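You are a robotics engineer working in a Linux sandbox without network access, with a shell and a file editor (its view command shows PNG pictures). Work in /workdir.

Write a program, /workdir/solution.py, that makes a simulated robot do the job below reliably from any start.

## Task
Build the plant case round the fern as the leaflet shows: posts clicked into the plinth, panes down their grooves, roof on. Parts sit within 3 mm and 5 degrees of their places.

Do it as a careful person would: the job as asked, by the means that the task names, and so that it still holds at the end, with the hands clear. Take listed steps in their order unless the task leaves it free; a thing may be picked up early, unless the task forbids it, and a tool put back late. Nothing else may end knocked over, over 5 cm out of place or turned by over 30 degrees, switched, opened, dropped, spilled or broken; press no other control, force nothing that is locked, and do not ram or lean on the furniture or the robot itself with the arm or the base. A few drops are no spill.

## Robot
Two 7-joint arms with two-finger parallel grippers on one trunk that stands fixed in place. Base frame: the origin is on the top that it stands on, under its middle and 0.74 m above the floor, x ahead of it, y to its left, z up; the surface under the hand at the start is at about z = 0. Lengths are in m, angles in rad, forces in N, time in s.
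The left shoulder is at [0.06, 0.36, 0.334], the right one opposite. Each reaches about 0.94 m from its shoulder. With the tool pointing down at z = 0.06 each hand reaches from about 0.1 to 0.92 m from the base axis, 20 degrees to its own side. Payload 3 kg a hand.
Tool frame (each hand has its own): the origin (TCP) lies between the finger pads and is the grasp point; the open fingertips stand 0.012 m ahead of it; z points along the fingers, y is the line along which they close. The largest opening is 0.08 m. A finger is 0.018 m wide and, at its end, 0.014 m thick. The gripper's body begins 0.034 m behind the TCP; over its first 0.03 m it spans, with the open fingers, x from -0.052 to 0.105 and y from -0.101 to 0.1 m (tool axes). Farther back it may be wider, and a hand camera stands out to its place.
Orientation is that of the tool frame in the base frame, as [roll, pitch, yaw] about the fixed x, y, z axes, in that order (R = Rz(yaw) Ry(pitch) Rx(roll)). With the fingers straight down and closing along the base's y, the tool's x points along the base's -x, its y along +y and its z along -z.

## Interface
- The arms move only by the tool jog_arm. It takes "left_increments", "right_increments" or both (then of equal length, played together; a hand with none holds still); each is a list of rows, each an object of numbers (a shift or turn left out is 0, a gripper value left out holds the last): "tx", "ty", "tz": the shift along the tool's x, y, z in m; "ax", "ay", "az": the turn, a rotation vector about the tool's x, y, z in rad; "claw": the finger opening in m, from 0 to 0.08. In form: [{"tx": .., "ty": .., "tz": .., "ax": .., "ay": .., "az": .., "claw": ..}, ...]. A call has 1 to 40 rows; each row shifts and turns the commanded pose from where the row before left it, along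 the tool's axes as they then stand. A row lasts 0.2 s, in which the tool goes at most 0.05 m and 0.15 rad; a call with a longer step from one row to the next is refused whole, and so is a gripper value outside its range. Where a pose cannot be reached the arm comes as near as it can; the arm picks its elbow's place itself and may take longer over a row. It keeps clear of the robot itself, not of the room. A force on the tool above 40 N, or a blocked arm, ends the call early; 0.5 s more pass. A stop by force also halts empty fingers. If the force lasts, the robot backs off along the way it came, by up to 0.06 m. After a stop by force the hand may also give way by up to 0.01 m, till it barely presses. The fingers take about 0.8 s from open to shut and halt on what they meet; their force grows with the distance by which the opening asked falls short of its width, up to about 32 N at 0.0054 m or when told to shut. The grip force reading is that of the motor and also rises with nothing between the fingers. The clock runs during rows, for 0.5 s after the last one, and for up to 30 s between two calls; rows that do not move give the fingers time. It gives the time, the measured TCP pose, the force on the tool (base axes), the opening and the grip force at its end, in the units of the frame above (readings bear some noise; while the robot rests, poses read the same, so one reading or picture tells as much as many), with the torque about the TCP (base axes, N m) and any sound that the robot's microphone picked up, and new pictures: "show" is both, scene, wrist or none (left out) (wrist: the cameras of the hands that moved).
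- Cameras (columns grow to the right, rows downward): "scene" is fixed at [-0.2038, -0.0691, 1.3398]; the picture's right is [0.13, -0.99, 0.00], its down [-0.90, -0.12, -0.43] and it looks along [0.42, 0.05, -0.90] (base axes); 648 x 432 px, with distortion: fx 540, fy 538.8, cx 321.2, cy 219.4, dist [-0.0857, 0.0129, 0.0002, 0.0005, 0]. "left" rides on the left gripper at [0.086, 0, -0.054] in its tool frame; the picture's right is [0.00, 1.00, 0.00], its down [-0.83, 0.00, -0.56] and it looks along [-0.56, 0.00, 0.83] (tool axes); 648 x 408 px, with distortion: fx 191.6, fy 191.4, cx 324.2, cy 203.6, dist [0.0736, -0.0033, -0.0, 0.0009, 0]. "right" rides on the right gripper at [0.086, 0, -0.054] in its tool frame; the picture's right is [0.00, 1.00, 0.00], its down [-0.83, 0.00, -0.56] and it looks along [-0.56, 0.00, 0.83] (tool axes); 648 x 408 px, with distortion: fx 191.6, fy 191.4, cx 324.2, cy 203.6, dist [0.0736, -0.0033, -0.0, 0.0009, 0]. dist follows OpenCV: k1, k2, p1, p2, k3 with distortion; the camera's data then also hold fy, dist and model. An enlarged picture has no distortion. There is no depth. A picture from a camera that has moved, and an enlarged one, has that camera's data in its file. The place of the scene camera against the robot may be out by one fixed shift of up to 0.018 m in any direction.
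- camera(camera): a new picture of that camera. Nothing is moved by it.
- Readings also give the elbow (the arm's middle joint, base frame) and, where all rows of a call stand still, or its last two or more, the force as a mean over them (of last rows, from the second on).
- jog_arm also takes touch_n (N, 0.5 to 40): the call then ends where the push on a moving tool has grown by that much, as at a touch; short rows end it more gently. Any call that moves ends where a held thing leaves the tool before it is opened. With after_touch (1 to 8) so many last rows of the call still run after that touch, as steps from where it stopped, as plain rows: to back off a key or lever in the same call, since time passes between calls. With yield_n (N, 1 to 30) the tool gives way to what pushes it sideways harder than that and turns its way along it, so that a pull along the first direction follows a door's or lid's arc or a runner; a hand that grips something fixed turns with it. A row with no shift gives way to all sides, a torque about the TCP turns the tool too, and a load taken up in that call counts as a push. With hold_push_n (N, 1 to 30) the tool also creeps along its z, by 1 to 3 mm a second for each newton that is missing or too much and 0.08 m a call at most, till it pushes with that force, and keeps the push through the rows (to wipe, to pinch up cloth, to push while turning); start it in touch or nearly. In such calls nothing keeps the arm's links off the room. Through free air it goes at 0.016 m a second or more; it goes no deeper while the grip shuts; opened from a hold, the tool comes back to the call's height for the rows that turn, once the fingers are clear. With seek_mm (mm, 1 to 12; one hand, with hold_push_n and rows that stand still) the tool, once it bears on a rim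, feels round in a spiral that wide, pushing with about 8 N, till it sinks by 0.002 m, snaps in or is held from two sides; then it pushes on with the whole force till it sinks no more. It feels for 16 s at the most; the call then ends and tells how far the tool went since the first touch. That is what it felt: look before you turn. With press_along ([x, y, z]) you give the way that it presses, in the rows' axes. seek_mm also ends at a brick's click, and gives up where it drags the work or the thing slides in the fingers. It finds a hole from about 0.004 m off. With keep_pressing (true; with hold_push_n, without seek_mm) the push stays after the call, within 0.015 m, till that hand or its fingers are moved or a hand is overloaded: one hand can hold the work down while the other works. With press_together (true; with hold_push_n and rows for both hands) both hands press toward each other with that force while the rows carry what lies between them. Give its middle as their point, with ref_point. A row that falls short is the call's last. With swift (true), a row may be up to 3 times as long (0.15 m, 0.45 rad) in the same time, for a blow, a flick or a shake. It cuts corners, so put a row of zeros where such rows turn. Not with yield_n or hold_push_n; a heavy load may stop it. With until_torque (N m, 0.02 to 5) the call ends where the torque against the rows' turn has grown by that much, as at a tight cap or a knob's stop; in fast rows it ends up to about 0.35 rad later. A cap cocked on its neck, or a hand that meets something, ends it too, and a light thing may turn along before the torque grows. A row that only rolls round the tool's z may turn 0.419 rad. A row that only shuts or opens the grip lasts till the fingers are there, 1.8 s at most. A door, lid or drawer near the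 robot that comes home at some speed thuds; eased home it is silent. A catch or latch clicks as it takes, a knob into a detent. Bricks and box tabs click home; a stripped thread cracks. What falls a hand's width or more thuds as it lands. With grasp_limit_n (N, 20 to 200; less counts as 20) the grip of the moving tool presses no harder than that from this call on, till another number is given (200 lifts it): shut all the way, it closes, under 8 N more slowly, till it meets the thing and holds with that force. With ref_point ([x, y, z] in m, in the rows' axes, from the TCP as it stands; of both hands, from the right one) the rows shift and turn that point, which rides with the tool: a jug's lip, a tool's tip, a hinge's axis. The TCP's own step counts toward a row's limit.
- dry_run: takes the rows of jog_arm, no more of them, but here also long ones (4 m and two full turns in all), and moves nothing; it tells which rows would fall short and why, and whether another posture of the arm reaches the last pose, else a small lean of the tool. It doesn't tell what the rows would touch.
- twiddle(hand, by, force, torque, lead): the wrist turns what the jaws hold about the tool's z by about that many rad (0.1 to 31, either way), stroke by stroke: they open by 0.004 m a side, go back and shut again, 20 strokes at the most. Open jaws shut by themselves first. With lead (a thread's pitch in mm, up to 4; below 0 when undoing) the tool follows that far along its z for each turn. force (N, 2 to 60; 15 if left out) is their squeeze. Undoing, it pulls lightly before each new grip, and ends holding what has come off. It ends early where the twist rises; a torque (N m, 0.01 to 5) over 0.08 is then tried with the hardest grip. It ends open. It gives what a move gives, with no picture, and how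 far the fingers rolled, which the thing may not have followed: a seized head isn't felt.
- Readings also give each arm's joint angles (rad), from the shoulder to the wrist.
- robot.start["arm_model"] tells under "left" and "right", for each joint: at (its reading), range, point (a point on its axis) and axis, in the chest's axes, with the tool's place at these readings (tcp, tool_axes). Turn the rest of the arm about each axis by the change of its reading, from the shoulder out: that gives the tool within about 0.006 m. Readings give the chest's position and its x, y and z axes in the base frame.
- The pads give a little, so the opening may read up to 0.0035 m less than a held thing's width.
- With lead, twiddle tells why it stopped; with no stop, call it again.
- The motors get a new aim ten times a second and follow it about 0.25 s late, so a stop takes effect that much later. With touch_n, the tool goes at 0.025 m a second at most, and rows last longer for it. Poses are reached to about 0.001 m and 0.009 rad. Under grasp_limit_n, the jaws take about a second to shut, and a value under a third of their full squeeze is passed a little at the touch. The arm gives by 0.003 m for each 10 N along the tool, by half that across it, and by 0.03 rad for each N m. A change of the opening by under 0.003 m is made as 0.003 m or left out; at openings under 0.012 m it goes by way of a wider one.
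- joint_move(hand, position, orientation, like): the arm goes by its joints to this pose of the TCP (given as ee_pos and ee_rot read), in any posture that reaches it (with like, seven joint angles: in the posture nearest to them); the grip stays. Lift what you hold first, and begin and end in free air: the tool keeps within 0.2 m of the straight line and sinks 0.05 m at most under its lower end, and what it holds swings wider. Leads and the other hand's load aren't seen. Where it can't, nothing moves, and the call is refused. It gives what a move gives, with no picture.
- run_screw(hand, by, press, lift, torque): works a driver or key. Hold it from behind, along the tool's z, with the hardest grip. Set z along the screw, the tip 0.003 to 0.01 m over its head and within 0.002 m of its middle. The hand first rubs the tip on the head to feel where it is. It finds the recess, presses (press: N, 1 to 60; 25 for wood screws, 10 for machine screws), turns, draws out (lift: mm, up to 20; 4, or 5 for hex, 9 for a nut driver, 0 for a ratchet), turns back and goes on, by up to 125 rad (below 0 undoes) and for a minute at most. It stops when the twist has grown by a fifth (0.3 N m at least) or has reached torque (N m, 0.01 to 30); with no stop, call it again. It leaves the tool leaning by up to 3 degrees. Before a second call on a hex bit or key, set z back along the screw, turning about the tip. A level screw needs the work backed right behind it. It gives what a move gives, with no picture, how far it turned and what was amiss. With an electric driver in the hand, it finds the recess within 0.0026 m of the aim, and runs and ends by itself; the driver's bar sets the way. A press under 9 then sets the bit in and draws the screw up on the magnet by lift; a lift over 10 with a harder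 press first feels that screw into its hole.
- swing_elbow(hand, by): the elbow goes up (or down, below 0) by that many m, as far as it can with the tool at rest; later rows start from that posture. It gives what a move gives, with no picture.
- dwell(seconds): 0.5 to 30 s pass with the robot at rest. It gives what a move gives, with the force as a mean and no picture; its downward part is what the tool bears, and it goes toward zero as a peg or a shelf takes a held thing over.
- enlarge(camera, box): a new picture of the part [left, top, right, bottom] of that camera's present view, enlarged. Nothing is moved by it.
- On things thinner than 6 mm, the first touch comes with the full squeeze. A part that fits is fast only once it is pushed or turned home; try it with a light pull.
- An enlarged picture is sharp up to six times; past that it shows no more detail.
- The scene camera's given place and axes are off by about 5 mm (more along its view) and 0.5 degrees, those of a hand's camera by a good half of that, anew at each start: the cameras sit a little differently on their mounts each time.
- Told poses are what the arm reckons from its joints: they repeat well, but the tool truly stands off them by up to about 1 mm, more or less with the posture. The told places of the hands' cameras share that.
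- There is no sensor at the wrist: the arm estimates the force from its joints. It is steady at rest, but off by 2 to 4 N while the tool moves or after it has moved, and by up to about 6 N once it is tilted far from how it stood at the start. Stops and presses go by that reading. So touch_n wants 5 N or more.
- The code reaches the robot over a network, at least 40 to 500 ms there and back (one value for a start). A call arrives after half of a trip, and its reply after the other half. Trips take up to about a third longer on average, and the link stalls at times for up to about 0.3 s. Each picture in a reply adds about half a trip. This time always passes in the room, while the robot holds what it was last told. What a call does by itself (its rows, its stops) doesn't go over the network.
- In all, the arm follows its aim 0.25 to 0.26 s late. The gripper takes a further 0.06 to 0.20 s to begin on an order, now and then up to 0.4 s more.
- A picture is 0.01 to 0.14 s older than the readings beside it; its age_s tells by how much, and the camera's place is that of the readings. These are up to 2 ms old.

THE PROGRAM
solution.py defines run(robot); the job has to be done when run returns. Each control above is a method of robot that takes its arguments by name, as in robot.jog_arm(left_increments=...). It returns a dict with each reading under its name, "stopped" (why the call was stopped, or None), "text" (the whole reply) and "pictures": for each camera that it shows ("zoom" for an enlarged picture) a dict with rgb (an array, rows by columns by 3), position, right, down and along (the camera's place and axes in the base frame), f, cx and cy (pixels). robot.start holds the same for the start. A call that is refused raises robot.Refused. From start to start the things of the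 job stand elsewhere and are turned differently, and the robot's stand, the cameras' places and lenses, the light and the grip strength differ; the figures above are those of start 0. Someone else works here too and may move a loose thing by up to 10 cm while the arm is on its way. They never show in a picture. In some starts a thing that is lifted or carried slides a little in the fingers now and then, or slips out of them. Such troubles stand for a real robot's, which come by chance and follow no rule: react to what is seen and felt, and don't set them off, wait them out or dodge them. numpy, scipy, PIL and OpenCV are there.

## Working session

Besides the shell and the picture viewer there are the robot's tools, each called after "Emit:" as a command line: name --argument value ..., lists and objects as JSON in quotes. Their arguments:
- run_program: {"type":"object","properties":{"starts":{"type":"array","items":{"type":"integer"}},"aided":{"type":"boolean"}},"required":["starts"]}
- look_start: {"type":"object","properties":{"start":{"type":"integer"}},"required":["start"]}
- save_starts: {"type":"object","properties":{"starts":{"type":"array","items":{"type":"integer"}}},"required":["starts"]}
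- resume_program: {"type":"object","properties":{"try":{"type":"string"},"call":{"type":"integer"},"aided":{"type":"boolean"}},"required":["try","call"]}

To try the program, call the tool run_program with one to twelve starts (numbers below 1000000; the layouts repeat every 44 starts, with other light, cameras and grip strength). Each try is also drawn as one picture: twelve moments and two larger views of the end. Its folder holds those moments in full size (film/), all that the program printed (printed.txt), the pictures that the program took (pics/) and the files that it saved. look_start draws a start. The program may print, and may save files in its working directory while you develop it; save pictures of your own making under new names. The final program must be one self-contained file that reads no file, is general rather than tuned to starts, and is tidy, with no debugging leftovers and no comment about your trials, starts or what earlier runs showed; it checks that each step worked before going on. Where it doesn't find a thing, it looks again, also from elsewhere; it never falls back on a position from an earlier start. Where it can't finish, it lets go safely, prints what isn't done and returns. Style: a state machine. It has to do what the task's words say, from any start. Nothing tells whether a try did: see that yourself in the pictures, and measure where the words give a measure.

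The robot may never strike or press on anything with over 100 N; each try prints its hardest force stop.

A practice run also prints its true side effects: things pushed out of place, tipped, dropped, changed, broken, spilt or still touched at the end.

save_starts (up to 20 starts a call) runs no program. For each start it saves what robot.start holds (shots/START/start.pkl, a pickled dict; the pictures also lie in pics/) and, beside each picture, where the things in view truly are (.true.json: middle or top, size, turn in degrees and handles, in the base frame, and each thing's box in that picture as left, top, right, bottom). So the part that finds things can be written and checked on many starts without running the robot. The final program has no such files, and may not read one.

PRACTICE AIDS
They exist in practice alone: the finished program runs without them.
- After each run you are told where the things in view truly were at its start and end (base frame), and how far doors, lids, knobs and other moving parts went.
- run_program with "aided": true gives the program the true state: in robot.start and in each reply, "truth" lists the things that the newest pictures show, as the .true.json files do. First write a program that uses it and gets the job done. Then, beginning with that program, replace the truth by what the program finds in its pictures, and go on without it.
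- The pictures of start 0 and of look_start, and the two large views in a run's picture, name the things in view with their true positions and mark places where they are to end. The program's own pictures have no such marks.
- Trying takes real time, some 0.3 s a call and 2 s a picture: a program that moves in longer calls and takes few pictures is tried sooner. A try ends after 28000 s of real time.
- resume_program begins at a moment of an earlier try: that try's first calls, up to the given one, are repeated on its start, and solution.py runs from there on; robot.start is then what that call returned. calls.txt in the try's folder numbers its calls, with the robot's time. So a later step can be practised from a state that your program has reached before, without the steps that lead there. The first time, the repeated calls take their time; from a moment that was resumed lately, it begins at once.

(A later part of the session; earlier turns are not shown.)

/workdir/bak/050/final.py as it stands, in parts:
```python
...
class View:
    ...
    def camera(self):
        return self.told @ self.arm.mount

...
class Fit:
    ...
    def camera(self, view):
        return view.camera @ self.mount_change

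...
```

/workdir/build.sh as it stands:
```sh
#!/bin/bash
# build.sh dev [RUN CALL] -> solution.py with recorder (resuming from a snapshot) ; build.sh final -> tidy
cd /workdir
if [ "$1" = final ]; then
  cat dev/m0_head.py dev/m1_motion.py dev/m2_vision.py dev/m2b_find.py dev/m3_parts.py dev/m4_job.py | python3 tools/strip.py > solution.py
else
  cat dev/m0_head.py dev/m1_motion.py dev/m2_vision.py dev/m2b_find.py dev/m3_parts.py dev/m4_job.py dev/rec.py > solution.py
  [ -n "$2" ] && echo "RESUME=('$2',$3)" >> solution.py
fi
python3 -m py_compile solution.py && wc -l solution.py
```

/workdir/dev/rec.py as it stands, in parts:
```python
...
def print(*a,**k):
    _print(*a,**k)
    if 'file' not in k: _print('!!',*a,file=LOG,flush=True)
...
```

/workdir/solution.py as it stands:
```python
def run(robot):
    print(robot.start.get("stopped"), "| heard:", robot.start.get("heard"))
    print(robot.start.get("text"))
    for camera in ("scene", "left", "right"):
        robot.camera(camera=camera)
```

Emit:
resume_program --try "050_start5046" --call 101

```text
start 5046: the program ran to its end; ended at 217 s after 3 calls; force stops 0; side effects: none; picture: runs/051_start5046/film.png
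truly, at the start (base frame, m): slate plinth middle [0.31, -0.066, 0.015], turned -161.0 degrees; potted button fern middle [0.088, -0.224, 0.051], turned -24.0 degrees; long pane middle [0.438, -0.375, 0.075], turned -90.0 degrees; short pane middle [0.273, -0.375, 0.075], turned -90.0 degrees; short pane middle [0.328, -0.375, 0.075], turned -90.0 degrees; long pane middle [0.383, -0.375, 0.075], turned -90.0 degrees; hipped roof middle [0.437, 0.29, 0.047], turned 97.0 degrees; corner post middle [0.215, 0.34, 0.087], turned -90.0 degrees; corner post middle [0.215, 0.27, 0.087], turned -90.0 degrees; corner post middle [0.215, 0.2, 0.087], turned -90.0 degrees; corner post middle [0.215, 0.13, 0.087], turned -90.0 degrees; case leaflet middle [0.59, -0.07, 0.133], turned -90.0 degrees; potted snake plant middle [0.603, 0.485, 0.289], turned 90.0 degrees; right case parts board middle [0.32, -0.375, 0.019], turned -90.0 degrees
truly, at the end (base frame, m): slate plinth middle [0.31, -0.066, 0.015], turned -161.0 degrees; potted button fern middle [0.309, -0.066, 0.073], turned -20.0 degrees; long pane middle [0.438, -0.375, 0.075], turned -90.0 degrees; hipped roof middle [0.437, 0.29, 0.047], turned 97.0 degrees; corner post middle [0.215, 0.34, 0.087], turned -90.0 degrees; corner post middle [0.215, 0.27, 0.087], turned -90.0 degrees; corner post middle [0.252, 0.179, 0.084], turned -115.0 degrees; corner post middle [0.405, -0.097, 0.082], turned -71.0 degrees; left case parts board middle [0.32, 0.235, 0.014], turned -90.0 degrees; case leaflet middle [0.59, -0.07, 0.133], turned -90.0 degrees; yellow cloth middle [0.398, 0.548, 0.025], its own corners [[0.466, 0.612, 0.001], [0.411, 0.528, 0.001], [0.316, 0.416, 0.001], [0.359, 0.641, 0.004]], 25% lying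 open
stopped (right hand): the held thing left the tool; the commanded pose is now the measured one | heard: None
t: 215.6
left_ee_pos: [0.3936, 0.3591, 0.7926]
left_ee_rot: [-3.14, 0.642, 3.142]
left_contact_force: [-1.3, 0.5, 0.5]
left_moment: [-0.02, -0.16, -0.1]
left_opening: 0.04
left_finger_force: 0.0
left_joint angles: [-0.002, -0.698, 0.002, 1.7, 0.002, 1.496, 0.0]
left_elbow: [-0.0801, 0.3599, 0.629]
right_ee_pos: [0.2604, 0.1711, 0.1947]
right_ee_rot: [3.14, -0.354, 1.0]
right_contact_force: [1.3, 1.6, -0.8]
right_moment: [0.09, 0.21, -0.07]
right_opening: 0.0
right_finger_force: 26.7
right_joint angles: [0.588, 0.202, 0.583, 2.358, -0.567, 0.305, -2.482]
right_elbow: [0.1439, -0.2499, 0.63]
chest position: [0.0001, -0.0001, 0.334]
chest axes: [[1.0, 0.0, 0.0], [0.0, 1.0, 0.0], [0.0, 0.0, 1.0]]
stopped (right hand): the held thing left the tool; the commanded pose is now the measured one
```

Emit:
resume_program --try "050_start5017" --call 127

```text
start 5017: the program ran to its end; ended at 246 s after 3 calls; force stops 0; side effects: none; picture: runs/052_start5017/film.png
truly, at the start (base frame, m): slate plinth middle [0.385, -0.036, 0.015], turned 32.0 degrees; long pane middle [0.488, -0.325, 0.075], turned -90.0 degrees; short pane middle [0.323, -0.325, 0.075], turned -90.0 degrees; short pane middle [0.378, -0.325, 0.075], turned -90.0 degrees; long pane middle [0.433, -0.325, 0.075], turned -90.0 degrees; hipped roof middle [0.407, 0.324, 0.047], turned -18.0 degrees; corner post middle [0.258, 0.394, 0.087], turned -95.0 degrees; corner post middle [0.252, 0.324, 0.087], turned -95.0 degrees; corner post middle [0.247, 0.254, 0.087], turned -95.0 degrees; corner post middle [0.241, 0.184, 0.087], turned -95.0 degrees; case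 leaflet middle [0.64, -0.02, 0.133], turned -90.0 degrees; left case parts board middle [0.354, 0.281, 0.014], turned -95.0 degrees; potted snake plant middle [0.653, 0.535, 0.289], turned 90.0 degrees; right case parts board middle [0.37, -0.325, 0.019], turned -90.0 degrees
truly, at the end (base frame, m): slate plinth middle [0.385, -0.036, 0.015], turned 32.0 degrees; potted button fern middle [0.386, -0.034, 0.073], turned 27.0 degrees; short pane middle [0.323, -0.325, 0.075], turned -90.0 degrees; short pane middle [0.378, -0.325, 0.075], turned -90.0 degrees; long pane middle [0.433, -0.325, 0.075], turned -90.0 degrees; hipped roof middle [0.407, 0.324, 0.047], turned -18.0 degrees; corner post middle [0.258, 0.394, 0.087], turned -95.0 degrees; corner post middle [0.252, 0.324, 0.087], turned -95.0 degrees; corner post middle [0.245, 0.254, 0.087], turned -94.0 degrees; corner post middle [0.421, 0.058, 0.082], turned -148.0 degrees; left case parts board middle [0.354, 0.281, 0.014], turned -95.0 degrees; yellow cloth middle [0.448, 0.598, 0.025], its own corners [[0.516, 0.662, 0.001], [0.461, 0.578, 0.001], [0.366, 0.466, 0.001], [0.409, 0.691, 0.004]], 25% lying open
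stopped in row 5 (right hand): the held thing left the tool; the commanded pose is now the measured one | heard: None
t: 244.9
left_ee_pos: [0.3925, 0.3602, 0.7926]
left_ee_rot: [3.14, 0.639, 3.142]
left_contact_force: [0.1, 2.2, 0.3]
left_moment: [-0.17, 0.06, -0.17]
left_opening: 0.0738
left_finger_force: 0.0
left_joint angles: [0.0, -0.698, 0.0, 1.696, -0.003, 1.504, 0.002]
left_elbow: [-0.08, 0.3601, 0.6291]
right_ee_pos: [0.2471, 0.2539, 0.1842]
right_ee_rot: [-3.136, -0.356, 1.496]
right_contact_force: [0.8, 1.2, -0.1]
right_moment: [-0.31, -0.08, 0.12]
right_opening: 0.0
right_finger_force: 18.6
right_joint angles: [0.51, 0.492, 0.745, 2.093, -0.559, 0.382, -3.012]
right_elbow: [0.2101, -0.2119, 0.5837]
right joints allow a turn about the tool's z of: [5.934, -0.873]
chest position: [0.0001, 0.0001, 0.3339]
chest axes: [[1.0, 0.0, 0.0], [0.0, 1.0, 0.0], [0.0, 0.0, 1.0]]
stopped in row 5 (right hand): the held thing left the tool; the commanded pose is now the measured one
```

Emit:
resume_program --try "050_start5027" --call 157

```text
start 5027: the program ran to its end; ended at 263 s after 3 calls; force stops 0; side effects: none; picture: runs/053_start5027/film.png
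truly, at the start (base frame, m): slate plinth middle [0.405, -0.067, 0.015], turned 102.0 degrees; potted button fern middle [0.266, -0.257, 0.06], turned -86.0 degrees; long pane middle [0.488, -0.375, 0.075], turned -90.0 degrees; short pane middle [0.323, -0.375, 0.075], turned -90.0 degrees; short pane middle [0.378, -0.375, 0.075], turned -90.0 degrees; long pane middle [0.433, -0.375, 0.075], turned -90.0 degrees; hipped roof middle [0.395, 0.311, 0.047], turned -24.0 degrees; corner post middle [0.24, 0.351, 0.087], turned -91.0 degrees; corner post middle [0.238, 0.281, 0.087], turned -91.0 degrees; corner post middle [0.237, 0.211, 0.087], turned -91.0 degrees; corner post middle [0.236, 0.141, 0.087], turned -91.0 degrees; left case parts board middle [0.343, 0.244, 0.014], turned -91.0 degrees; potted snake plant middle [0.653, 0.485, 0.289], turned 90.0 degrees; case leaflet middle [0.64, -0.07, 0.133], turned -90.0 degrees; right case parts board middle [0.37, -0.375, 0.019], turned -90.0 degrees; yellow cloth middle [0.448, 0.548, 0.025], its own corners [[0.516, 0.612, 0.001], [0.461, 0.528, 0.001], [0.366, 0.416, 0.001], [0.409, 0.641, 0.004]], 25% lying open
truly, at the end (base frame, m): slate plinth middle [0.404, -0.067, 0.015], turned 102.0 degrees; potted button fern middle [0.404, -0.067, 0.073], turned -58.0 degrees; long pane middle [0.488, -0.375, 0.075], turned -90.0 degrees; short pane middle [0.323, -0.375, 0.075], turned -90.0 degrees; short pane middle [0.378, -0.375, 0.075], turned -90.0 degrees; long pane middle [0.433, -0.375, 0.075], turned -90.0 degrees; hipped roof middle [0.395, 0.311, 0.047], turned -24.0 degrees; corner post middle [0.239, 0.351, 0.087], turned -91.0 degrees; corner post middle [0.329, -0.002, 0.082], turned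 -168.0 degrees; corner post middle [0.446, 0.024, 0.082], turned -167.0 degrees; corner post middle [0.48, -0.133, 0.082], turned -168.0 degrees; left case parts board middle [0.343, 0.244, 0.014], turned -91.0 degrees; green tape gun middle [0.147, 0.598, 0.029], turned 4.0 degrees; yellow cloth middle [0.448, 0.548, 0.025], its own corners [[0.516, 0.612, 0.001], [0.461, 0.528, 0.001], [0.366, 0.416, 0.001], [0.409, 0.641, 0.004]], 25% lying open; potted snake plant middle [0.653, 0.485, 0.289], turned 90.0 degrees
stopped in row 4 (left hand): the held thing left the tool; the commanded pose is now the measured one | heard: None
t: 263.0
left_ee_pos: [0.2394, 0.3517, 0.1868]
left_ee_rot: [3.138, -0.689, 3.126]
left_contact_force: [0.7, 1.2, -3.0]
left_moment: [-0.17, 0.34, -0.02]
left_opening: 0.0
left_finger_force: 31.6
left_joint angles: [0.031, -0.431, 0.005, 2.915, 0.012, 1.347, 0.01]
left_elbow: [0.003, 0.3611, 0.6561]
right_ee_pos: [0.3928, -0.3604, 0.7927]
right_ee_rot: [3.138, 0.642, 3.14]
right_contact_force: [-0.1, 0.5, -2.1]
right_moment: [-0.03, -0.2, -0.15]
right_opening: 0.0399
right_finger_force: 0.0
right_joint angles: [-0.003, -0.7, 0.0, 1.7, 0.005, 1.499, -0.002]
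right_elbow: [-0.08, -0.3589, 0.6292]
left joints allow a turn about the tool's z of: [4.363, -2.793]
chest position: [0.0002, -0.0001, 0.334]
chest axes: [[1.0, 0.0, 0.0], [0.0, 1.0, 0.0], [0.0, 0.0, 1.0]]
stopped in row 4 (left hand): the held thing left the tool; the commanded pose is now the measured one
```

Emit:
resume_program --try "050_start5044" --call 271

```text
start 5044: the program ran to its end; ended at 458 s after 3 calls; force stops 0; side effects: none; picture: runs/054_start5044/film.png
truly, at the start (base frame, m): slate plinth middle [0.381, 0.049, 0.015], turned -168.0 degrees; potted button fern middle [0.276, -0.168, 0.06], turned 72.0 degrees; long pane middle [0.488, -0.275, 0.075], turned -90.0 degrees; short pane middle [0.323, -0.275, 0.075], turned -90.0 degrees; short pane middle [0.378, -0.275, 0.075], turned -90.0 degrees; long pane middle [0.433, -0.275, 0.075], turned -90.0 degrees; hipped roof middle [0.428, 0.259, 0.047], turned 180.0 degrees; corner post middle [0.265, 0.44, 0.087], turned -90.0 degrees; corner post middle [0.265, 0.37, 0.087], turned -90.0 degrees; corner post middle [0.265, 0.3, 0.087], turned -90.0 degrees; corner post middle [0.265, 0.23, 0.087], turned -90.0 degrees; case leaflet middle [0.645, 0.02, 0.133], turned -90.0 degrees; potted snake plant middle [0.653, 0.585, 0.289], turned 90.0 degrees; left case parts board middle [0.37, 0.335, 0.014], turned -90.0 degrees; right case parts board middle [0.37, -0.275, 0.019], turned -90.0 degrees; yellow cloth middle [0.448, 0.648, 0.025], its own corners [[0.516, 0.712, 0.001], [0.461, 0.628, 0.001], [0.366, 0.516, 0.001], [0.409, 0.741, 0.004]], 25% lying open
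truly, at the end (base frame, m): slate plinth middle [0.381, 0.05, 0.015], turned -168.0 degrees; potted button fern middle [0.38, 0.05, 0.073], turned 84.0 degrees; long pane middle [0.37, 0.108, 0.088], turned 12.0 degrees; short pane middle [0.46, 0.065, 0.088], turned -78.0 degrees; short pane middle [0.304, 0.034, 0.088], turned -78.0 degrees; long pane middle [0.393, -0.009, 0.088], turned 12.0 degrees; hipped roof middle [0.428, 0.259, 0.047], turned 179.0 degrees; corner post middle [0.315, -0.025, 0.082], turned -78.0 degrees; corner post middle [0.291, 0.092, 0.082], turned 12.0 degrees; corner post middle [0.447, 0.125, 0.082], turned 102.0 degrees; left case parts board middle [0.37, 0.335, 0.014], turned -90.0 degrees; case leaflet middle [0.645, 0.02, 0.133], turned -90.0 degrees; potted snake plant middle [0.653, 0.585, 0.289], turned 90.0 degrees; yellow cloth middle [0.448, 0.648, 0.025], its own corners [[0.516, 0.712, 0.001], [0.461, 0.628, 0.001], [0.366, 0.516, 0.001], [0.409, 0.741, 0.004]], 25% lying open
stopped in row 4 (left hand): the held thing left the tool; the commanded pose is now the measured one | heard: None
t: 457.1
left_ee_pos: [0.4281, 0.2596, 0.1242]
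left_ee_rot: [3.136, -0.003, 1.562]
left_contact_force: [1.6, 0.3, -0.6]
left_moment: [-0.06, 0.05, 0.06]
left_opening: 0.0
left_finger_force: 24.4
left_joint angles: [0.3, -0.045, -0.033, 2.791, -0.016, 0.391, -1.299]
left_elbow: [0.126, 0.3419, 0.653]
right_ee_pos: [0.3926, -0.3601, 0.7927]
right_ee_rot: [3.14, 0.639, 3.138]
right_contact_force: [2.9, -1.0, 0.1]
right_moment: [0.11, 0.21, 0.18]
right_opening: 0.024
right_finger_force: 0.1
right_joint angles: [-0.005, -0.696, 0.002, 1.696, 0.003, 1.504, 0.0]
right_elbow: [-0.0802, -0.3589, 0.629]
left joints allow a turn about the tool's z of: [2.269, -3.316]
chest position: [0.0001, -0.0001, 0.334]
chest axes: [[1.0, -0.0001, 0.0], [0.0001, 1.0, 0.0], [0.0, 0.0, 1.0]]
stopped in row 4 (left hand): the held thing left the tool; the commanded pose is now the measured one
```

Emit:
resume_program --try "050_start5044" --call 298

```text
start 5044: the program ran to its end; ended at 505 s after 3 calls; force stops 0; side effects: pc roof is still touched; picture: runs/055_start5044/film.png
truly, at the start (base frame, m): slate plinth middle [0.381, 0.049, 0.015], turned -168.0 degrees; potted button fern middle [0.276, -0.168, 0.06], turned 72.0 degrees; long pane middle [0.488, -0.275, 0.075], turned -90.0 degrees; short pane middle [0.323, -0.275, 0.075], turned -90.0 degrees; short pane middle [0.378, -0.275, 0.075], turned -90.0 degrees; long pane middle [0.433, -0.275, 0.075], turned -90.0 degrees; hipped roof middle [0.428, 0.259, 0.047], turned 180.0 degrees; corner post middle [0.265, 0.44, 0.087], turned -90.0 degrees; corner post middle [0.265, 0.37, 0.087], turned -90.0 degrees; corner post middle [0.265, 0.3, 0.087], turned -90.0 degrees; corner post middle [0.265, 0.23, 0.087], turned -90.0 degrees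; case leaflet middle [0.645, 0.02, 0.133], turned -90.0 degrees; potted snake plant middle [0.653, 0.585, 0.289], turned 90.0 degrees; left case parts board middle [0.37, 0.335, 0.014], turned -90.0 degrees; right case parts board middle [0.37, -0.275, 0.019], turned -90.0 degrees; yellow cloth middle [0.448, 0.648, 0.025], its own corners [[0.516, 0.712, 0.001], [0.461, 0.628, 0.001], [0.366, 0.516, 0.001], [0.409, 0.741, 0.004]], 25% lying open
truly, at the end (base frame, m): slate plinth middle [0.381, 0.05, 0.015], turned -168.0 degrees; potted button fern middle [0.38, 0.05, 0.073], turned 84.0 degrees; long pane middle [0.37, 0.108, 0.088], turned 12.0 degrees; short pane middle [0.46, 0.065, 0.088], turned -78.0 degrees; short pane middle [0.304, 0.034, 0.088], turned -78.0 degrees; long pane middle [0.393, -0.009, 0.088], turned 12.0 degrees; hipped roof middle [0.427, 0.259, 0.097], turned 179.0 degrees; corner post middle [0.315, -0.025, 0.082], turned -78.0 degrees; corner post middle [0.291, 0.092, 0.082], turned 12.0 degrees; corner post middle [0.447, 0.125, 0.082], turned 102.0 degrees; corner post middle [0.472, 0.007, 0.082], turned -78.0 degrees; left case parts board middle [0.37, 0.335, 0.014], turned -90.0 degrees; case leaflet middle [0.645, 0.02, 0.133], turned -90.0 degrees; potted snake plant middle [0.653, 0.585, 0.289], turned 90.0 degrees; yellow cloth middle [0.448, 0.648, 0.025], its own corners [[0.516, 0.712, 0.001], [0.461, 0.628, 0.001], [0.366, 0.516, 0.001], [0.409, 0.741, 0.004]], 25% lying open
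None | heard: None
t: 504.3
left_ee_pos: [0.3925, 0.3595, 0.7921]
left_ee_rot: [3.14, 0.639, 3.14]
left_contact_force: [-0.1, 0.3, -1.3]
left_moment: [0.04, -0.2, -0.17]
left_opening: 0.0498
left_finger_force: 0.1
left_joint angles: [0.0, -0.7, 0.002, 1.7, 0.0, 1.503, 0.0]
left_elbow: [-0.08, 0.3599, 0.629]
right_ee_pos: [0.427, 0.26, 0.1242]
right_ee_rot: [3.136, 0.005, -1.58]
right_contact_force: [1.6, 0.7, -4.5]
right_moment: [0.11, 0.19, 0.04]
right_opening: 0.022
right_finger_force: 31.4
right_joint angles: [0.744, 0.812, 0.375, 1.459, -0.33, 0.934, -0.353]
right_elbow: [0.2468, -0.1469, 0.496]
right joints allow a turn about the tool's z of: [2.967, -3.491]
chest position: [0.0, -0.0001, 0.334]
chest axes: [[1.0, 0.0, 0.0], [0.0, 1.0, 0.0], [0.0, 0.0, 1.0]]
```

```bash
cd /workdir && cp bak/050/final.py solution.py && cmp solution.py runs/050_start5046/solution.py && echo restored
```

```text
restored
```

```bash
cd /workdir && sed -n '266,304p' runs/050_start5044/calls.txt | tr '\n' ';'; echo; tail -8 runs/055_start5044/calls.txt; ls runs/050_start5044/film runs/050_start5044/pics | tr '\n' ' ' | cut -c1-3000; echo; sed -n '/def jog/,/^class \|^# ---/p' solution.py | head -90
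```

```text
266 448.9 s joint_move;267 449.0 s camera;268 450.0 s jog_arm;269 453.4 s jog_arm;270 455.9 s jog_arm;271 457.1 s jog_arm;272 458.3 s jog_arm;273 467.5 s jog_arm;274 470.2 s joint_move;275 470.3 s camera;276 472.9 s joint_move;277 472.9 s camera;278 475.2 s joint_move;279 475.3 s camera;280 477.0 s joint_move;281 477.2 s camera;282 479.5 s joint_move;283 480.9 s joint_move;284 483.1 s joint_move;285 483.1 s camera;286 485.1 s joint_move;287 485.1 s camera;288 486.7 s joint_move;289 486.8 s camera;290 488.3 s joint_move;291 488.4 s camera;292 493.9 s jog_arm;293 496.7 s joint_move;294 496.8 s enlarge;295 497.9 s jog_arm;296 501.2 s jog_arm;297 502.9 s jog_arm;298 504.3 s jog_arm;299 505.5 s jog_arm;300 514.9 s jog_arm;301 516.8 s joint_move;302 519.4 s joint_move;303 521.7 s joint_move;304 521.8 s camera;
294 496.8 s enlarge
295 497.9 s jog_arm
296 501.2 s jog_arm
297 502.9 s jog_arm
298 504.3 s jog_arm
299 504.4 s camera
300 504.6 s camera
301 504.7 s camera
runs/050_start5044/film: 00_0s.png 01_29s.png 02_67s.png 03_92s.png 04_120s.png 05_151s.png 06_192s.png 07_246s.png 08_306s.png 09_388s.png 10_479s.png 11_586s.png  runs/050_start5044/pics: 000_left.json 000_left.png 000_right.json 000_right.png 000_scene.json 000_scene.png 006_left.json 006_left.png 008_left.json 008_left.png 011_left.json 011_left.png 014_right.json 014_right.png 017_right.json 017_right.png 019_right.json 019_right.png 022_zoom.json 022_zoom.png 024_zoom.json 024_zoom.png 027_zoom.json 027_zoom.png 033_zoom.json 033_zoom.png 036_zoom.json 036_zoom.png 038_zoom.json 038_zoom.png 046_zoom.json 046_zoom.png 054_zoom.json 054_zoom.png 057_zoom.json 057_zoom.png 068_zoom.json 068_zoom.png 069_zoom.json 069_zoom.png 077_zoom.json 077_zoom.png 086_zoom.json 086_zoom.png 090_zoom.json 090_zoom.png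 091_zoom.json 091_zoom.png 099_zoom.json 099_zoom.png 100_zoom.json 100_zoom.png 107_zoom.json 107_zoom.png 115_zoom.json 115_zoom.png 118_right.json 118_right.png 119_zoom.json 119_zoom.png 127_zoom.json 127_zoom.png 128_zoom.json 128_zoom.png 135_zoom.json 135_zoom.png 143_zoom.json 143_zoom.png 149_zoom.json 149_zoom.png 150_zoom.json 150_zoom.png 157_zoom.json 157_zoom.png 164_zoom.json 164_zoom.png 167_right.json 167_right.png 168_zoom.json 168_zoom.png 176_zoom.json 176_zoom.png 177_zoom.json 177_zoom.png 181_zoom.json 181_zoom.png 184_zoom.json 184_zoom.png 191_zoom.json 191_zoom.png 195_right.json 195_right.png 196_zoom.json 196_zoom.png 203_zoom.json 203_zoom.png 209_zoom.json 209_zoom.png 210_zoom.json 210_zoom.png 214_zoom.json 214_zoom.png 216_zoom.json 216_zoom.png 223_zoom.json 223_zoom.png 226_right.json 226_right.png 227_zoom.json 227_zoom.png 231_zoom.json 231_zoom.png 237_zoom.json 237_zoom.png 238_zoom.json 238_zoom.png 246_zoom.json 246_zoom.png 248_zoom.json 248_zoom.png 255_left.json 255_left.png 258_left.json 258_left.png 259_zoom.json 259_zoom.png 264_zoom.json 264_zoom.png 269_zoom.json 269_zoom.png 270_zoom.json 270_zoom.png 275_zoom.json 275_zoom.png 277_zoom.json 277_zoom.png 283_left.json 283_left.png 286_left.json 286_left.png 287_zoom.json 287_zoom.png 295_zoom.json 295_zoom.png 300_zoom.json 300_zoom.png 301_zoom.json 301_zoom.png 305_left.json 305_left.png 314_left.json 314_left.png 316_left.json 316_left.png 318_left.json 318_left.png 320_left.json 320_left.png 325_right.json 325_right.png 327_right.json 327_right.png 329_right.json 329_right.png 331_right.json 331_right.png 334_zoom.json 334_zoom.png 345_left.json 345_left.png 347_left.json 347_left.png 349_left.json 349_left.png 351_left.json 351_left.png 356_right.json 356_right.png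 358_right.json 358_right.png 360_right.json 360_right.png 362_right.json 362_right.png 368_left.json 368_left.png 376_left.json 376_left.png 379_left.json 379_left.png 388_zoom.json 388_zoom.png 389_zoom.json 389_zoom.png 

    def jog(self, rows, **how):
        return self.job.call("jog_arm", **{self.hand + "_increments": rows}, **how)

    def move(self, goal, step=0.03, **how):
        """Moves the tool straight to a pose; tells whether it got there."""
        start = self.aim
        distance, angle = gap(start, goal)
        count = int(min(40, max(1, np.ceil(distance / step), np.ceil(angle / 0.12))))
        rows = []
        for k in range(count):
            change = inverse(between(start, goal, k / count)) @ between(start, goal, (k + 1) / count)
            values = np.r_[change[:3, 3], turn_of(change[:3, :3])].round(6)
            rows.append(dict(zip(("tx", "ty", "tz", "ax", "ay", "az"), values.tolist())))
        self.aim = goal
        stopped = self.jog(rows, **how)["stopped"]
        if stopped:
            line = goal[:3, 3] - start[:3, 3]
            self.aim = between(start, goal, (self.pose - start)[:3, 3] @ line / max(line @ line, 1e-8))
        distance, angle = gap(self.pose, self.aim)
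        if distance > 0.006 or angle > 0.05:
            self.aim = self.pose
            return False
        return not stopped

    def lift(self, height, step=0.02, **how):
        return self.move(shifted(self.aim, UP * height), step, **how)

    def touch(self, pose, most):
        """Goes to a pose, and slowly on along the fingers till their tips touch."""
        if self.move(pose, 0.01, touch_n=8):
            self.move(pose @ frame(EZ * most), 0.001, touch_n=5)

    def steer(self, held, target):
        """Brings a pose that rides with the tool to above a target, and slowly down; tells whether it met nothing."""
        above = target[:3, 3] + UP * np.clip((self.pose @ held - target)[2, 3], 0, MOST_SLIDE)
        spin = target[:3, :3] @ (self.pose @ held)[:3, :3].T
        if np.linalg.norm(turn_of(spin)) < 0.007:       # the joints stick, so tiny turns are left out
            spin = np.eye(3)
        return (self.move(frame(above, spin @ (self.aim @ held)[:3, :3]) @ inverse(held), 0.02, touch_n=12)
                and self.move(frame(target[:3, 3] - self.pose[:3, :3] @ held[:3, 3], self.aim[:3, :3]), 0.003, touch_n=10))

    def settle(self, held, target):
        """The arm stands a little off its aim: shifts the aim till the readings show the pose over the target."""
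        for _ in range(3):
            miss = (target - self.pose @ held)[:3, 3] * [1, 1, 0]
            if np.linalg.norm(miss) > 0.0003:
                self.move(shifted(self.aim, np.clip(miss, -0.002, 0.002)))

    def carries(self, points):
        self.load = np.c_[points, np.full(len(points), BALL)]

    def grip(self, opening, squeeze=200):
        self.jog([{"claw": float(opening)}], grasp_limit_n=squeeze)
        return self.opening

# ---------------------------------------------------------------- shapes
```

```bash
cd /workdir; cat > solution.py <<'E'
def run(robot):
    print(robot.start.get("stopped"), "| heard:", robot.start.get("heard"))
    print([(k, robot.start[k]) for k in ("t", "right_ee_pos", "right_opening", "right_finger_force", "right_contact_force")])
    robot.camera(camera="right")
    reply = robot.dwell(seconds=0.5)
    print([(k, reply[k]) for k in ("t", "right_ee_pos", "right_opening", "right_finger_force")])
E
```

```text
(no output)
```

Emit:
resume_program --try "050_start5044" --call 297

```text
start 5044: the program ran to its end; ended at 504 s after 2 calls; force stops 0; side effects: pc roof is still touched; picture: runs/056_start5044/film.png
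truly, at the start (base frame, m): slate plinth middle [0.381, 0.049, 0.015], turned -168.0 degrees; potted button fern middle [0.276, -0.168, 0.06], turned 72.0 degrees; long pane middle [0.488, -0.275, 0.075], turned -90.0 degrees; short pane middle [0.323, -0.275, 0.075], turned -90.0 degrees; short pane middle [0.378, -0.275, 0.075], turned -90.0 degrees; long pane middle [0.433, -0.275, 0.075], turned -90.0 degrees; hipped roof middle [0.428, 0.259, 0.047], turned 180.0 degrees; corner post middle [0.265, 0.44, 0.087], turned -90.0 degrees; corner post middle [0.265, 0.37, 0.087], turned -90.0 degrees; corner post middle [0.265, 0.3, 0.087], turned -90.0 degrees; corner post middle [0.265, 0.23, 0.087], turned -90.0 degrees; case leaflet middle [0.645, 0.02, 0.133], turned -90.0 degrees; potted snake plant middle [0.653, 0.585, 0.289], turned 90.0 degrees; left case parts board middle [0.37, 0.335, 0.014], turned -90.0 degrees; right case parts board middle [0.37, -0.275, 0.019], turned -90.0 degrees; yellow cloth middle [0.448, 0.648, 0.025], its own corners [[0.516, 0.712, 0.001], [0.461, 0.628, 0.001], [0.366, 0.516, 0.001], [0.409, 0.741, 0.004]], 25% lying open
truly, at the end (base frame, m): slate plinth middle [0.381, 0.05, 0.015], turned -168.0 degrees; potted button fern middle [0.38, 0.05, 0.073], turned 84.0 degrees; long pane middle [0.37, 0.108, 0.088], turned 12.0 degrees; short pane middle [0.46, 0.065, 0.088], turned -78.0 degrees; short pane middle [0.304, 0.034, 0.088], turned -78.0 degrees; long pane middle [0.393, -0.009, 0.088], turned 12.0 degrees; hipped roof middle [0.427, 0.259, 0.047], turned 179.0 degrees; corner post middle [0.315, -0.025, 0.082], turned -78.0 degrees; corner post middle [0.291, 0.092, 0.082], turned 12.0 degrees; corner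 post middle [0.447, 0.125, 0.082], turned 102.0 degrees; corner post middle [0.472, 0.007, 0.082], turned -78.0 degrees; left case parts board middle [0.37, 0.335, 0.014], turned -90.0 degrees; case leaflet middle [0.645, 0.02, 0.133], turned -90.0 degrees; yellow cloth middle [0.448, 0.648, 0.025], its own corners [[0.516, 0.712, 0.001], [0.461, 0.628, 0.001], [0.366, 0.516, 0.001], [0.409, 0.741, 0.004]], 25% lying open; potted snake plant middle [0.653, 0.585, 0.289], turned 90.0 degrees
None | heard: None
[('t', 502.9), ('right_ee_pos', [0.4269, 0.2602, 0.0738]), ('right_opening', 0.022), ('right_finger_force', 31.3), ('right_contact_force', [-0.5, -1.0, -0.1])]
[('t', 504.2), ('right_ee_pos', [0.4269, 0.2602, 0.0738]), ('right_opening', 0.022), ('right_finger_force', 30.8)]
```

Emit:
resume_program --try "050_start5044" --call 299

```text
start 5044: the program ran to its end; ended at 507 s after 2 calls; force stops 0; side effects: none; picture: runs/057_start5044/film.png
truly, at the start (base frame, m): slate plinth middle [0.381, 0.049, 0.015], turned -168.0 degrees; potted button fern middle [0.276, -0.168, 0.06], turned 72.0 degrees; long pane middle [0.488, -0.275, 0.075], turned -90.0 degrees; short pane middle [0.323, -0.275, 0.075], turned -90.0 degrees; short pane middle [0.378, -0.275, 0.075], turned -90.0 degrees; long pane middle [0.433, -0.275, 0.075], turned -90.0 degrees; hipped roof middle [0.428, 0.259, 0.047], turned 180.0 degrees; corner post middle [0.265, 0.44, 0.087], turned -90.0 degrees; corner post middle [0.265, 0.37, 0.087], turned -90.0 degrees; corner post middle [0.265, 0.3, 0.087], turned -90.0 degrees; corner post middle [0.265, 0.23, 0.087], turned -90.0 degrees; case leaflet middle [0.645, 0.02, 0.133], turned -90.0 degrees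; potted snake plant middle [0.653, 0.585, 0.289], turned 90.0 degrees; left case parts board middle [0.37, 0.335, 0.014], turned -90.0 degrees; right case parts board middle [0.37, -0.275, 0.019], turned -90.0 degrees; yellow cloth middle [0.448, 0.648, 0.025], its own corners [[0.516, 0.712, 0.001], [0.461, 0.628, 0.001], [0.366, 0.516, 0.001], [0.409, 0.741, 0.004]], 25% lying open
truly, at the end (base frame, m): slate plinth middle [0.381, 0.05, 0.015], turned -168.0 degrees; potted button fern middle [0.38, 0.05, 0.073], turned 84.0 degrees; long pane middle [0.37, 0.108, 0.088], turned 12.0 degrees; short pane middle [0.46, 0.065, 0.088], turned -78.0 degrees; short pane middle [0.304, 0.034, 0.088], turned -78.0 degrees; long pane middle [0.393, -0.009, 0.088], turned 12.0 degrees; hipped roof middle [0.427, 0.259, 0.047], turned 179.0 degrees; corner post middle [0.315, -0.025, 0.082], turned -78.0 degrees; corner post middle [0.291, 0.092, 0.082], turned 12.0 degrees; corner post middle [0.447, 0.125, 0.082], turned 102.0 degrees; corner post middle [0.472, 0.007, 0.082], turned -78.0 degrees; left case parts board middle [0.37, 0.335, 0.014], turned -90.0 degrees; case leaflet middle [0.645, 0.02, 0.133], turned -90.0 degrees; potted snake plant middle [0.653, 0.585, 0.289], turned 90.0 degrees; yellow cloth middle [0.448, 0.648, 0.025], its own corners [[0.516, 0.712, 0.001], [0.461, 0.628, 0.001], [0.366, 0.516, 0.001], [0.409, 0.741, 0.004]], 25% lying open
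None | heard: None
[('t', 505.5), ('right_ee_pos', [0.4269, 0.2599, 0.124]), ('right_opening', 0.05), ('right_finger_force', 0.1), ('right_contact_force', [1.7, 0.6, -3.0])]
[('t', 506.8), ('right_ee_pos', [0.4269, 0.2599, 0.124]), ('right_opening', 0.05), ('right_finger_force', 0.1)]
```

```bash
cd /workdir && cp bak/050/final.py solution.py && cmp solution.py runs/050_start5046/solution.py && echo restored; sed -n '/def room_along/,/def /p' solution.py
```

```text
restored
    def room_along(self, poses, blocks, load=None):
        """The least free space round the arm while the tool moves straight through these poses."""
        postures = [self.posture]
        for a, b in zip([self.pose] + poses, poses):
            for share in (0.25, 0.5, 0.75, 1.0):
                q, good = self.chain.solve(postures[-1][None], between(a, b, share)[None], 5, bounded=False)
                if not good[0] or self.chain.slack(q).min() < -0.025:
                    return -1.0
                postures.append(q[0])
        return self.clearance(np.array(postures[1:]), blocks, load=load).min()

    def postures(self, ways, blocks, opening=None, load=None, near=None, tries=24, room=0.002):
```

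```bash
cd /workdir; ./build.sh dev; tail -3 solution.py | cut -c1-150; grep -n "^RESUME\|^FORCE\|OFFSET=None" solution.py
```

```text
2425 solution.py
        for a,(m,aim) in zip(j.arms,S['arms']): a.mount,a.aim=m,aim
        j.arm=None if S['arm'] is None else j.arms[S['arm']]; j.begin=getattr(j,FIRST)
    j.run(); import resource; print('t',r.last['t'],'calls',r.n,'cpu %.0f'%time.process_time(),'MB',resource.getrusage(0).ru_maxrss//1024)
2351:Job.take=take; OFFSET=None
2352:RESUME=None; FIRST='approach'; DROP=None; UNTIL=None
2375:FORCE=None; REJECT=None
```

Emit:
run_program --starts '[5044]' --aided true

```text
start 5044: the program ran to its end; ended at 503 s after 303 calls; force stops 0; side effects: none; picture: runs/058_start5044/film.png
truly, at the start (base frame, m): slate plinth middle [0.381, 0.049, 0.015], turned -168.0 degrees; potted button fern middle [0.276, -0.168, 0.06], turned 72.0 degrees; long pane middle [0.488, -0.275, 0.075], turned -90.0 degrees; short pane middle [0.323, -0.275, 0.075], turned -90.0 degrees; short pane middle [0.378, -0.275, 0.075], turned -90.0 degrees; long pane middle [0.433, -0.275, 0.075], turned -90.0 degrees; hipped roof middle [0.428, 0.259, 0.047], turned 180.0 degrees; corner post middle [0.265, 0.44, 0.087], turned -90.0 degrees; corner post middle [0.265, 0.37, 0.087], turned -90.0 degrees; corner post middle [0.265, 0.3, 0.087], turned -90.0 degrees; corner post middle [0.265, 0.23, 0.087], turned -90.0 degrees; case leaflet middle [0.645, 0.02, 0.133], turned -90.0 degrees; potted snake plant middle [0.653, 0.585, 0.289], turned 90.0 degrees; left case parts board middle [0.37, 0.335, 0.014], turned -90.0 degrees; right case parts board middle [0.37, -0.275, 0.019], turned -90.0 degrees; yellow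 cloth middle [0.448, 0.648, 0.025], its own corners [[0.516, 0.712, 0.001], [0.461, 0.628, 0.001], [0.366, 0.516, 0.001], [0.409, 0.741, 0.004]], 25% lying open
truly, at the end (base frame, m): slate plinth middle [0.381, 0.049, 0.015], turned -168.0 degrees; potted button fern middle [0.38, 0.049, 0.073], turned 84.0 degrees; long pane middle [0.368, 0.108, 0.088], turned 12.0 degrees; short pane middle [0.46, 0.066, 0.088], turned -78.0 degrees; short pane middle [0.303, 0.032, 0.088], turned -78.0 degrees; long pane middle [0.393, -0.009, 0.088], turned 12.0 degrees; hipped roof middle [0.381, 0.049, 0.188], turned -168.0 degrees; corner post middle [0.315, -0.026, 0.082], turned -78.0 degrees; corner post middle [0.29, 0.092, 0.082], turned 12.0 degrees; corner post middle [0.447, 0.125, 0.082], turned 102.0 degrees; corner post middle [0.472, 0.007, 0.082], turned -78.0 degrees
the case is built
t 503.2 calls 303 cpu 77 MB 392
```

```bash
cd /workdir && cp bak/050/final.py solution.py && cmp solution.py runs/050_start5046/solution.py && echo restored; R=$(ls -d runs/*_start5044 | tail -1); echo $R; awk '/plan roof/{f=1} f' $R/log.txt | grep -v "survey\|truth\|# found\|# case" | cut -c1-250 | head -60
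```

```text
restored
runs/058_start5044
  # plan roof left 0.5524 [ 0.  0. 65.] rot [180.   0. -90.]
279 approach jog left t 468.3 [0.3024, 0.0346, 0.2001] [-3.141, 0.0, 1.78] F [0.5, 0.1, 0.0] o 0.05 {'e': '-0.5 1.0 -0.2'}  
280 approach joi left t 469.9 [0.4257, 0.11, 0.2406] [-3.137, 0.111, 1.773] F [0.8, 1.5, -0.9] o 0.05 {'e': '0.5 0.2 0.0'}  
281 approach joi left t 471.2 [0.4271, 0.2599, 0.1461] [-3.14, 0.0, 1.564] F [0.7, 0.7, 0.1] o 0.05 {'e': '-0.3 0.4 0.1'}  
282 sight camera {'camera': 'left'} 
  # sight <roof [428.5 259.6   9.2] rot [ -0.08  -0.01 179.54] sup 0.66/0>
283 sight jog left t 472.4 [0.4282, 0.2597, 0.1445] [3.14, -0.002, 1.564] F [0.8, 0.3, 0.5] o 0.05 {'touch_n': 10, 'e': '-0.3 0.2 0.3'}  
284 take jog left t 475.8 [0.4285, 0.2595, 0.0742] [-3.142, -0.002, 1.564] F [0.7, 0.9, 0.7] o 0.05 {'touch_n': 8, 'e': '0.0 0.0 -0.0'}  
285 take jog left t 477.2 [0.4284, 0.2595, 0.0741] [-3.142, -0.002, 1.564] F [0.9, 1.0, 1.2] o 0.0217 {'e': '-0.1 0.0 -0.1'}  
286 take jog left t 478.6 [0.428, 0.2602, 0.1239] [-3.142, -0.002, 1.564] F [1.6, 0.0, -1.6] o 0.022 {'e': '-0.5 0.7 -0.3'}  
287 carry_over joi left t 480.5 [0.4332, 0.2333, 0.2584] [-3.142, -0.002, 1.564] F [0.9, 0.4, -1.2] o 0.022 {'e': '-0.1 0.6 -0.3'}  
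288 carry_over joi left t 482.1 [0.3807, 0.0497, 0.2675] [3.14, -0.002, 1.778] F [0.6, 1.2, -1.9] o 0.022 {'e': '-0.6 0.1 -0.3'}  
289 carry_over camera {'camera': 'left'} 
  # both <case [381.5  49.7   0.8] rot [-0.    0.01 11.8 ] sup 0.42/18> <roof held [-0.4  0.3 65.1] rot [-179.92   -0.11  -89.98] sup 0.63/31>
290 line_up jog left t 485.4 [0.3876, 0.0157, 0.2656] [3.138, -0.002, 1.778] F [1.4, -0.2, -1.8] o 0.022 {'touch_n': 12, 'e': '-0.7 -0.1 -0.3'}  
291 line_up jog left t 488.0 [0.3888, 0.0163, 0.2378] [3.138, -0.002, 1.778] F [0.6, 0.3, -1.2] o 0.022 {'touch_n': 10, 'e': '0.7 0.6 -0.1'}  
292 line_up camera {'camera': 'left'} 
  # both <case [381.   50.3   1. ] rot [ 0.19 -0.01 11.9 ] sup 0.51/36> <roof held [-0.1  0.  65.1] rot [-179.93   -0.06  -89.99] sup 0.59/31>
293 enter jog left t 491.3 [0.381, 0.0501, 0.2378] [3.138, -0.002, 1.778] F [1.3, 0.1, -1.3] o 0.022 {'touch_n': 12, 'e': '-0.0 0.3 -0.0'}  
294 enter jog left t 492.7 [0.3808, 0.0502, 0.2267] [3.138, -0.002, 1.778] F [2.4, 0.8, -1.2] o 0.022 {'touch_n': 10, 'e': '0.0 0.5 -0.4'}  
295 enter jog left t 493.5 [0.3808, 0.0502, 0.2269] [3.138, -0.002, 1.778] F [2.4, 0.8, -1.2] o 0.022 {'e': '0.0 1.0 -0.2'}  
296 enter jog left t 494.3 [0.3806, 0.0488, 0.2274] [3.138, -0.002, 1.778] F [1.2, 0.7, -1.4] o 0.022 {'e': '-0.2 0.1 0.3'}  
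297 enter jog left t 495.1 [0.3807, 0.0502, 0.2267] [3.138, -0.002, 1.778] F [1.3, -0.6, -1.4] o 0.022 {'e': '-0.3 0.6 -0.4'}  
  # hover <roof held [-0.1  0.  65.1] rot [-179.93   -0.06  -89.99] sup 0.59/31> [-0.0895  0.4914 -0.3532]
298 enter jog left t 497.1 [0.3811, 0.0498, 0.2153] [3.14, -0.002, 1.778] F [0.5, 0.7, 2.1] o 0.022 {'touch_n': 6, 'e': '0.1 0.2 1.9'}  
  # entered 0.0078
  # lowered -0.0008
299 release jog left t 498.5 [0.381, 0.0499, 0.2153] [3.14, -0.002, 1.778] F [0.4, 0.0, -0.8] o 0.05 {'e': '0.0 0.3 1.9'}  
300 release jog left t 499.9 [0.3809, 0.05, 0.2839] [3.14, -0.002, 1.778] F [0.4, 0.2, -1.2] o 0.05 {'e': '-0.1 0.4 0.5'}  
301 check enlarge {'camera': 'left', 'box': [115, 44, 537, 310]} 
302 check enlarge {'camera': 'left', 'box': [115, 48, 537, 314]} 
  # check <case [381.3  49.6   1. ] rot [-0.   -0.01 11.99] sup 0.40/28> <roof [381.4  49.7 150.4] rot [  -0.03    0.03 -168.15] sup 0.63/70> [-0.2 -0.  -0.6] rot [-0.03  0.02 -0.14]
303 finish joi left t 503.2 [0.3919, 0.3611, 0.7934] [3.141, 0.639, -3.14] F [0.6, 0.1, -2.0] o 0.05 {'e': '-0.5 1.2 0.8'}  
!! the case is built
!! t 503.2 calls 303 cpu 77 MB 392
```

```bash
cd /workdir && for d in runs/050_start*; do cmp solution.py $d/solution.py || echo DIFF $d; done; python3 -m py_compile solution.py && echo compiles; grep -n -i "open(\|pickle\|truth\|TRACE\|import os\|\.json\|trial\|layout\|earlier run\|debug\|todo" solution.py; grep -n "print(" solution.py; cat runs/050_start*/printed.txt | sort | uniq -c
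```

```text
compiles
678:class Trace:
778:    def traces(self):
779:        traces = [Trace(self, view, body) for view in self.views for body in self.bodies]
780:        return [trace for trace in traces if len(trace.pixels) > 3]
782:    def search(self, traces):
783:        """The change of the unknowns, within their doubts, that lays these traces best onto edges."""
784:        spread = np.median(np.concatenate([np.linalg.norm(t.rates * self.doubt, axis=(1, 2)) / t.scale for t in traces]))
790:            score = sum(trace.scores(draws * self.doubt, spread * width / 7) for trace in traces)
794:    def solve(self, traces, matches, change):
796:        rates = np.vstack([(t.normals[:, None] @ t.rates)[:, 0] / t.sigma[:, None] for t in traces]) * self.doubt
797:        wanted = np.concatenate([way / t.sigma for t, (way, _) in zip(traces, matches)])
798:        weight = np.concatenate([t.weight * sure for t, (_, sure) in zip(traces, matches)])
809:        traces = self.traces()
810:        if traces:
812:            for trace in traces:
813:                groups.setdefault((trace.body, self.slot[trace.view]), []).append(trace)
815:            self.solve(traces, [t.match(changes[t.body, self.slot[t.view]], 4) for t in traces], None)
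818:            traces = self.traces()
819:            if traces:
820:                self.solve(traces, [trace.match(still, reach) for trace in traces], still)
821:        traces = self.traces()
825:            for trace in traces:
826:                if trace.body is body:
827:                    way, sure = trace.match(still, 3)
828:                    found += trace.weight @ (sure * np.exp(-(way / trace.sigma) ** 2 / 4))
829:                    body.seen += trace.weight.sum()
1473:                print(trouble)
1494:        print(why)
2246:        print("not done:", ", ".join(kind.name for kind in KINDS for _ in self.open_seats(kind)))
2262:        print("the case is built")
     12 the case is built
      1 the fern is laid aside for a new grip
      2 the post did not come up
      1 the post has to be taken in another way
      1 the right arm was stopped on its way
      2 the roof did not come up
```

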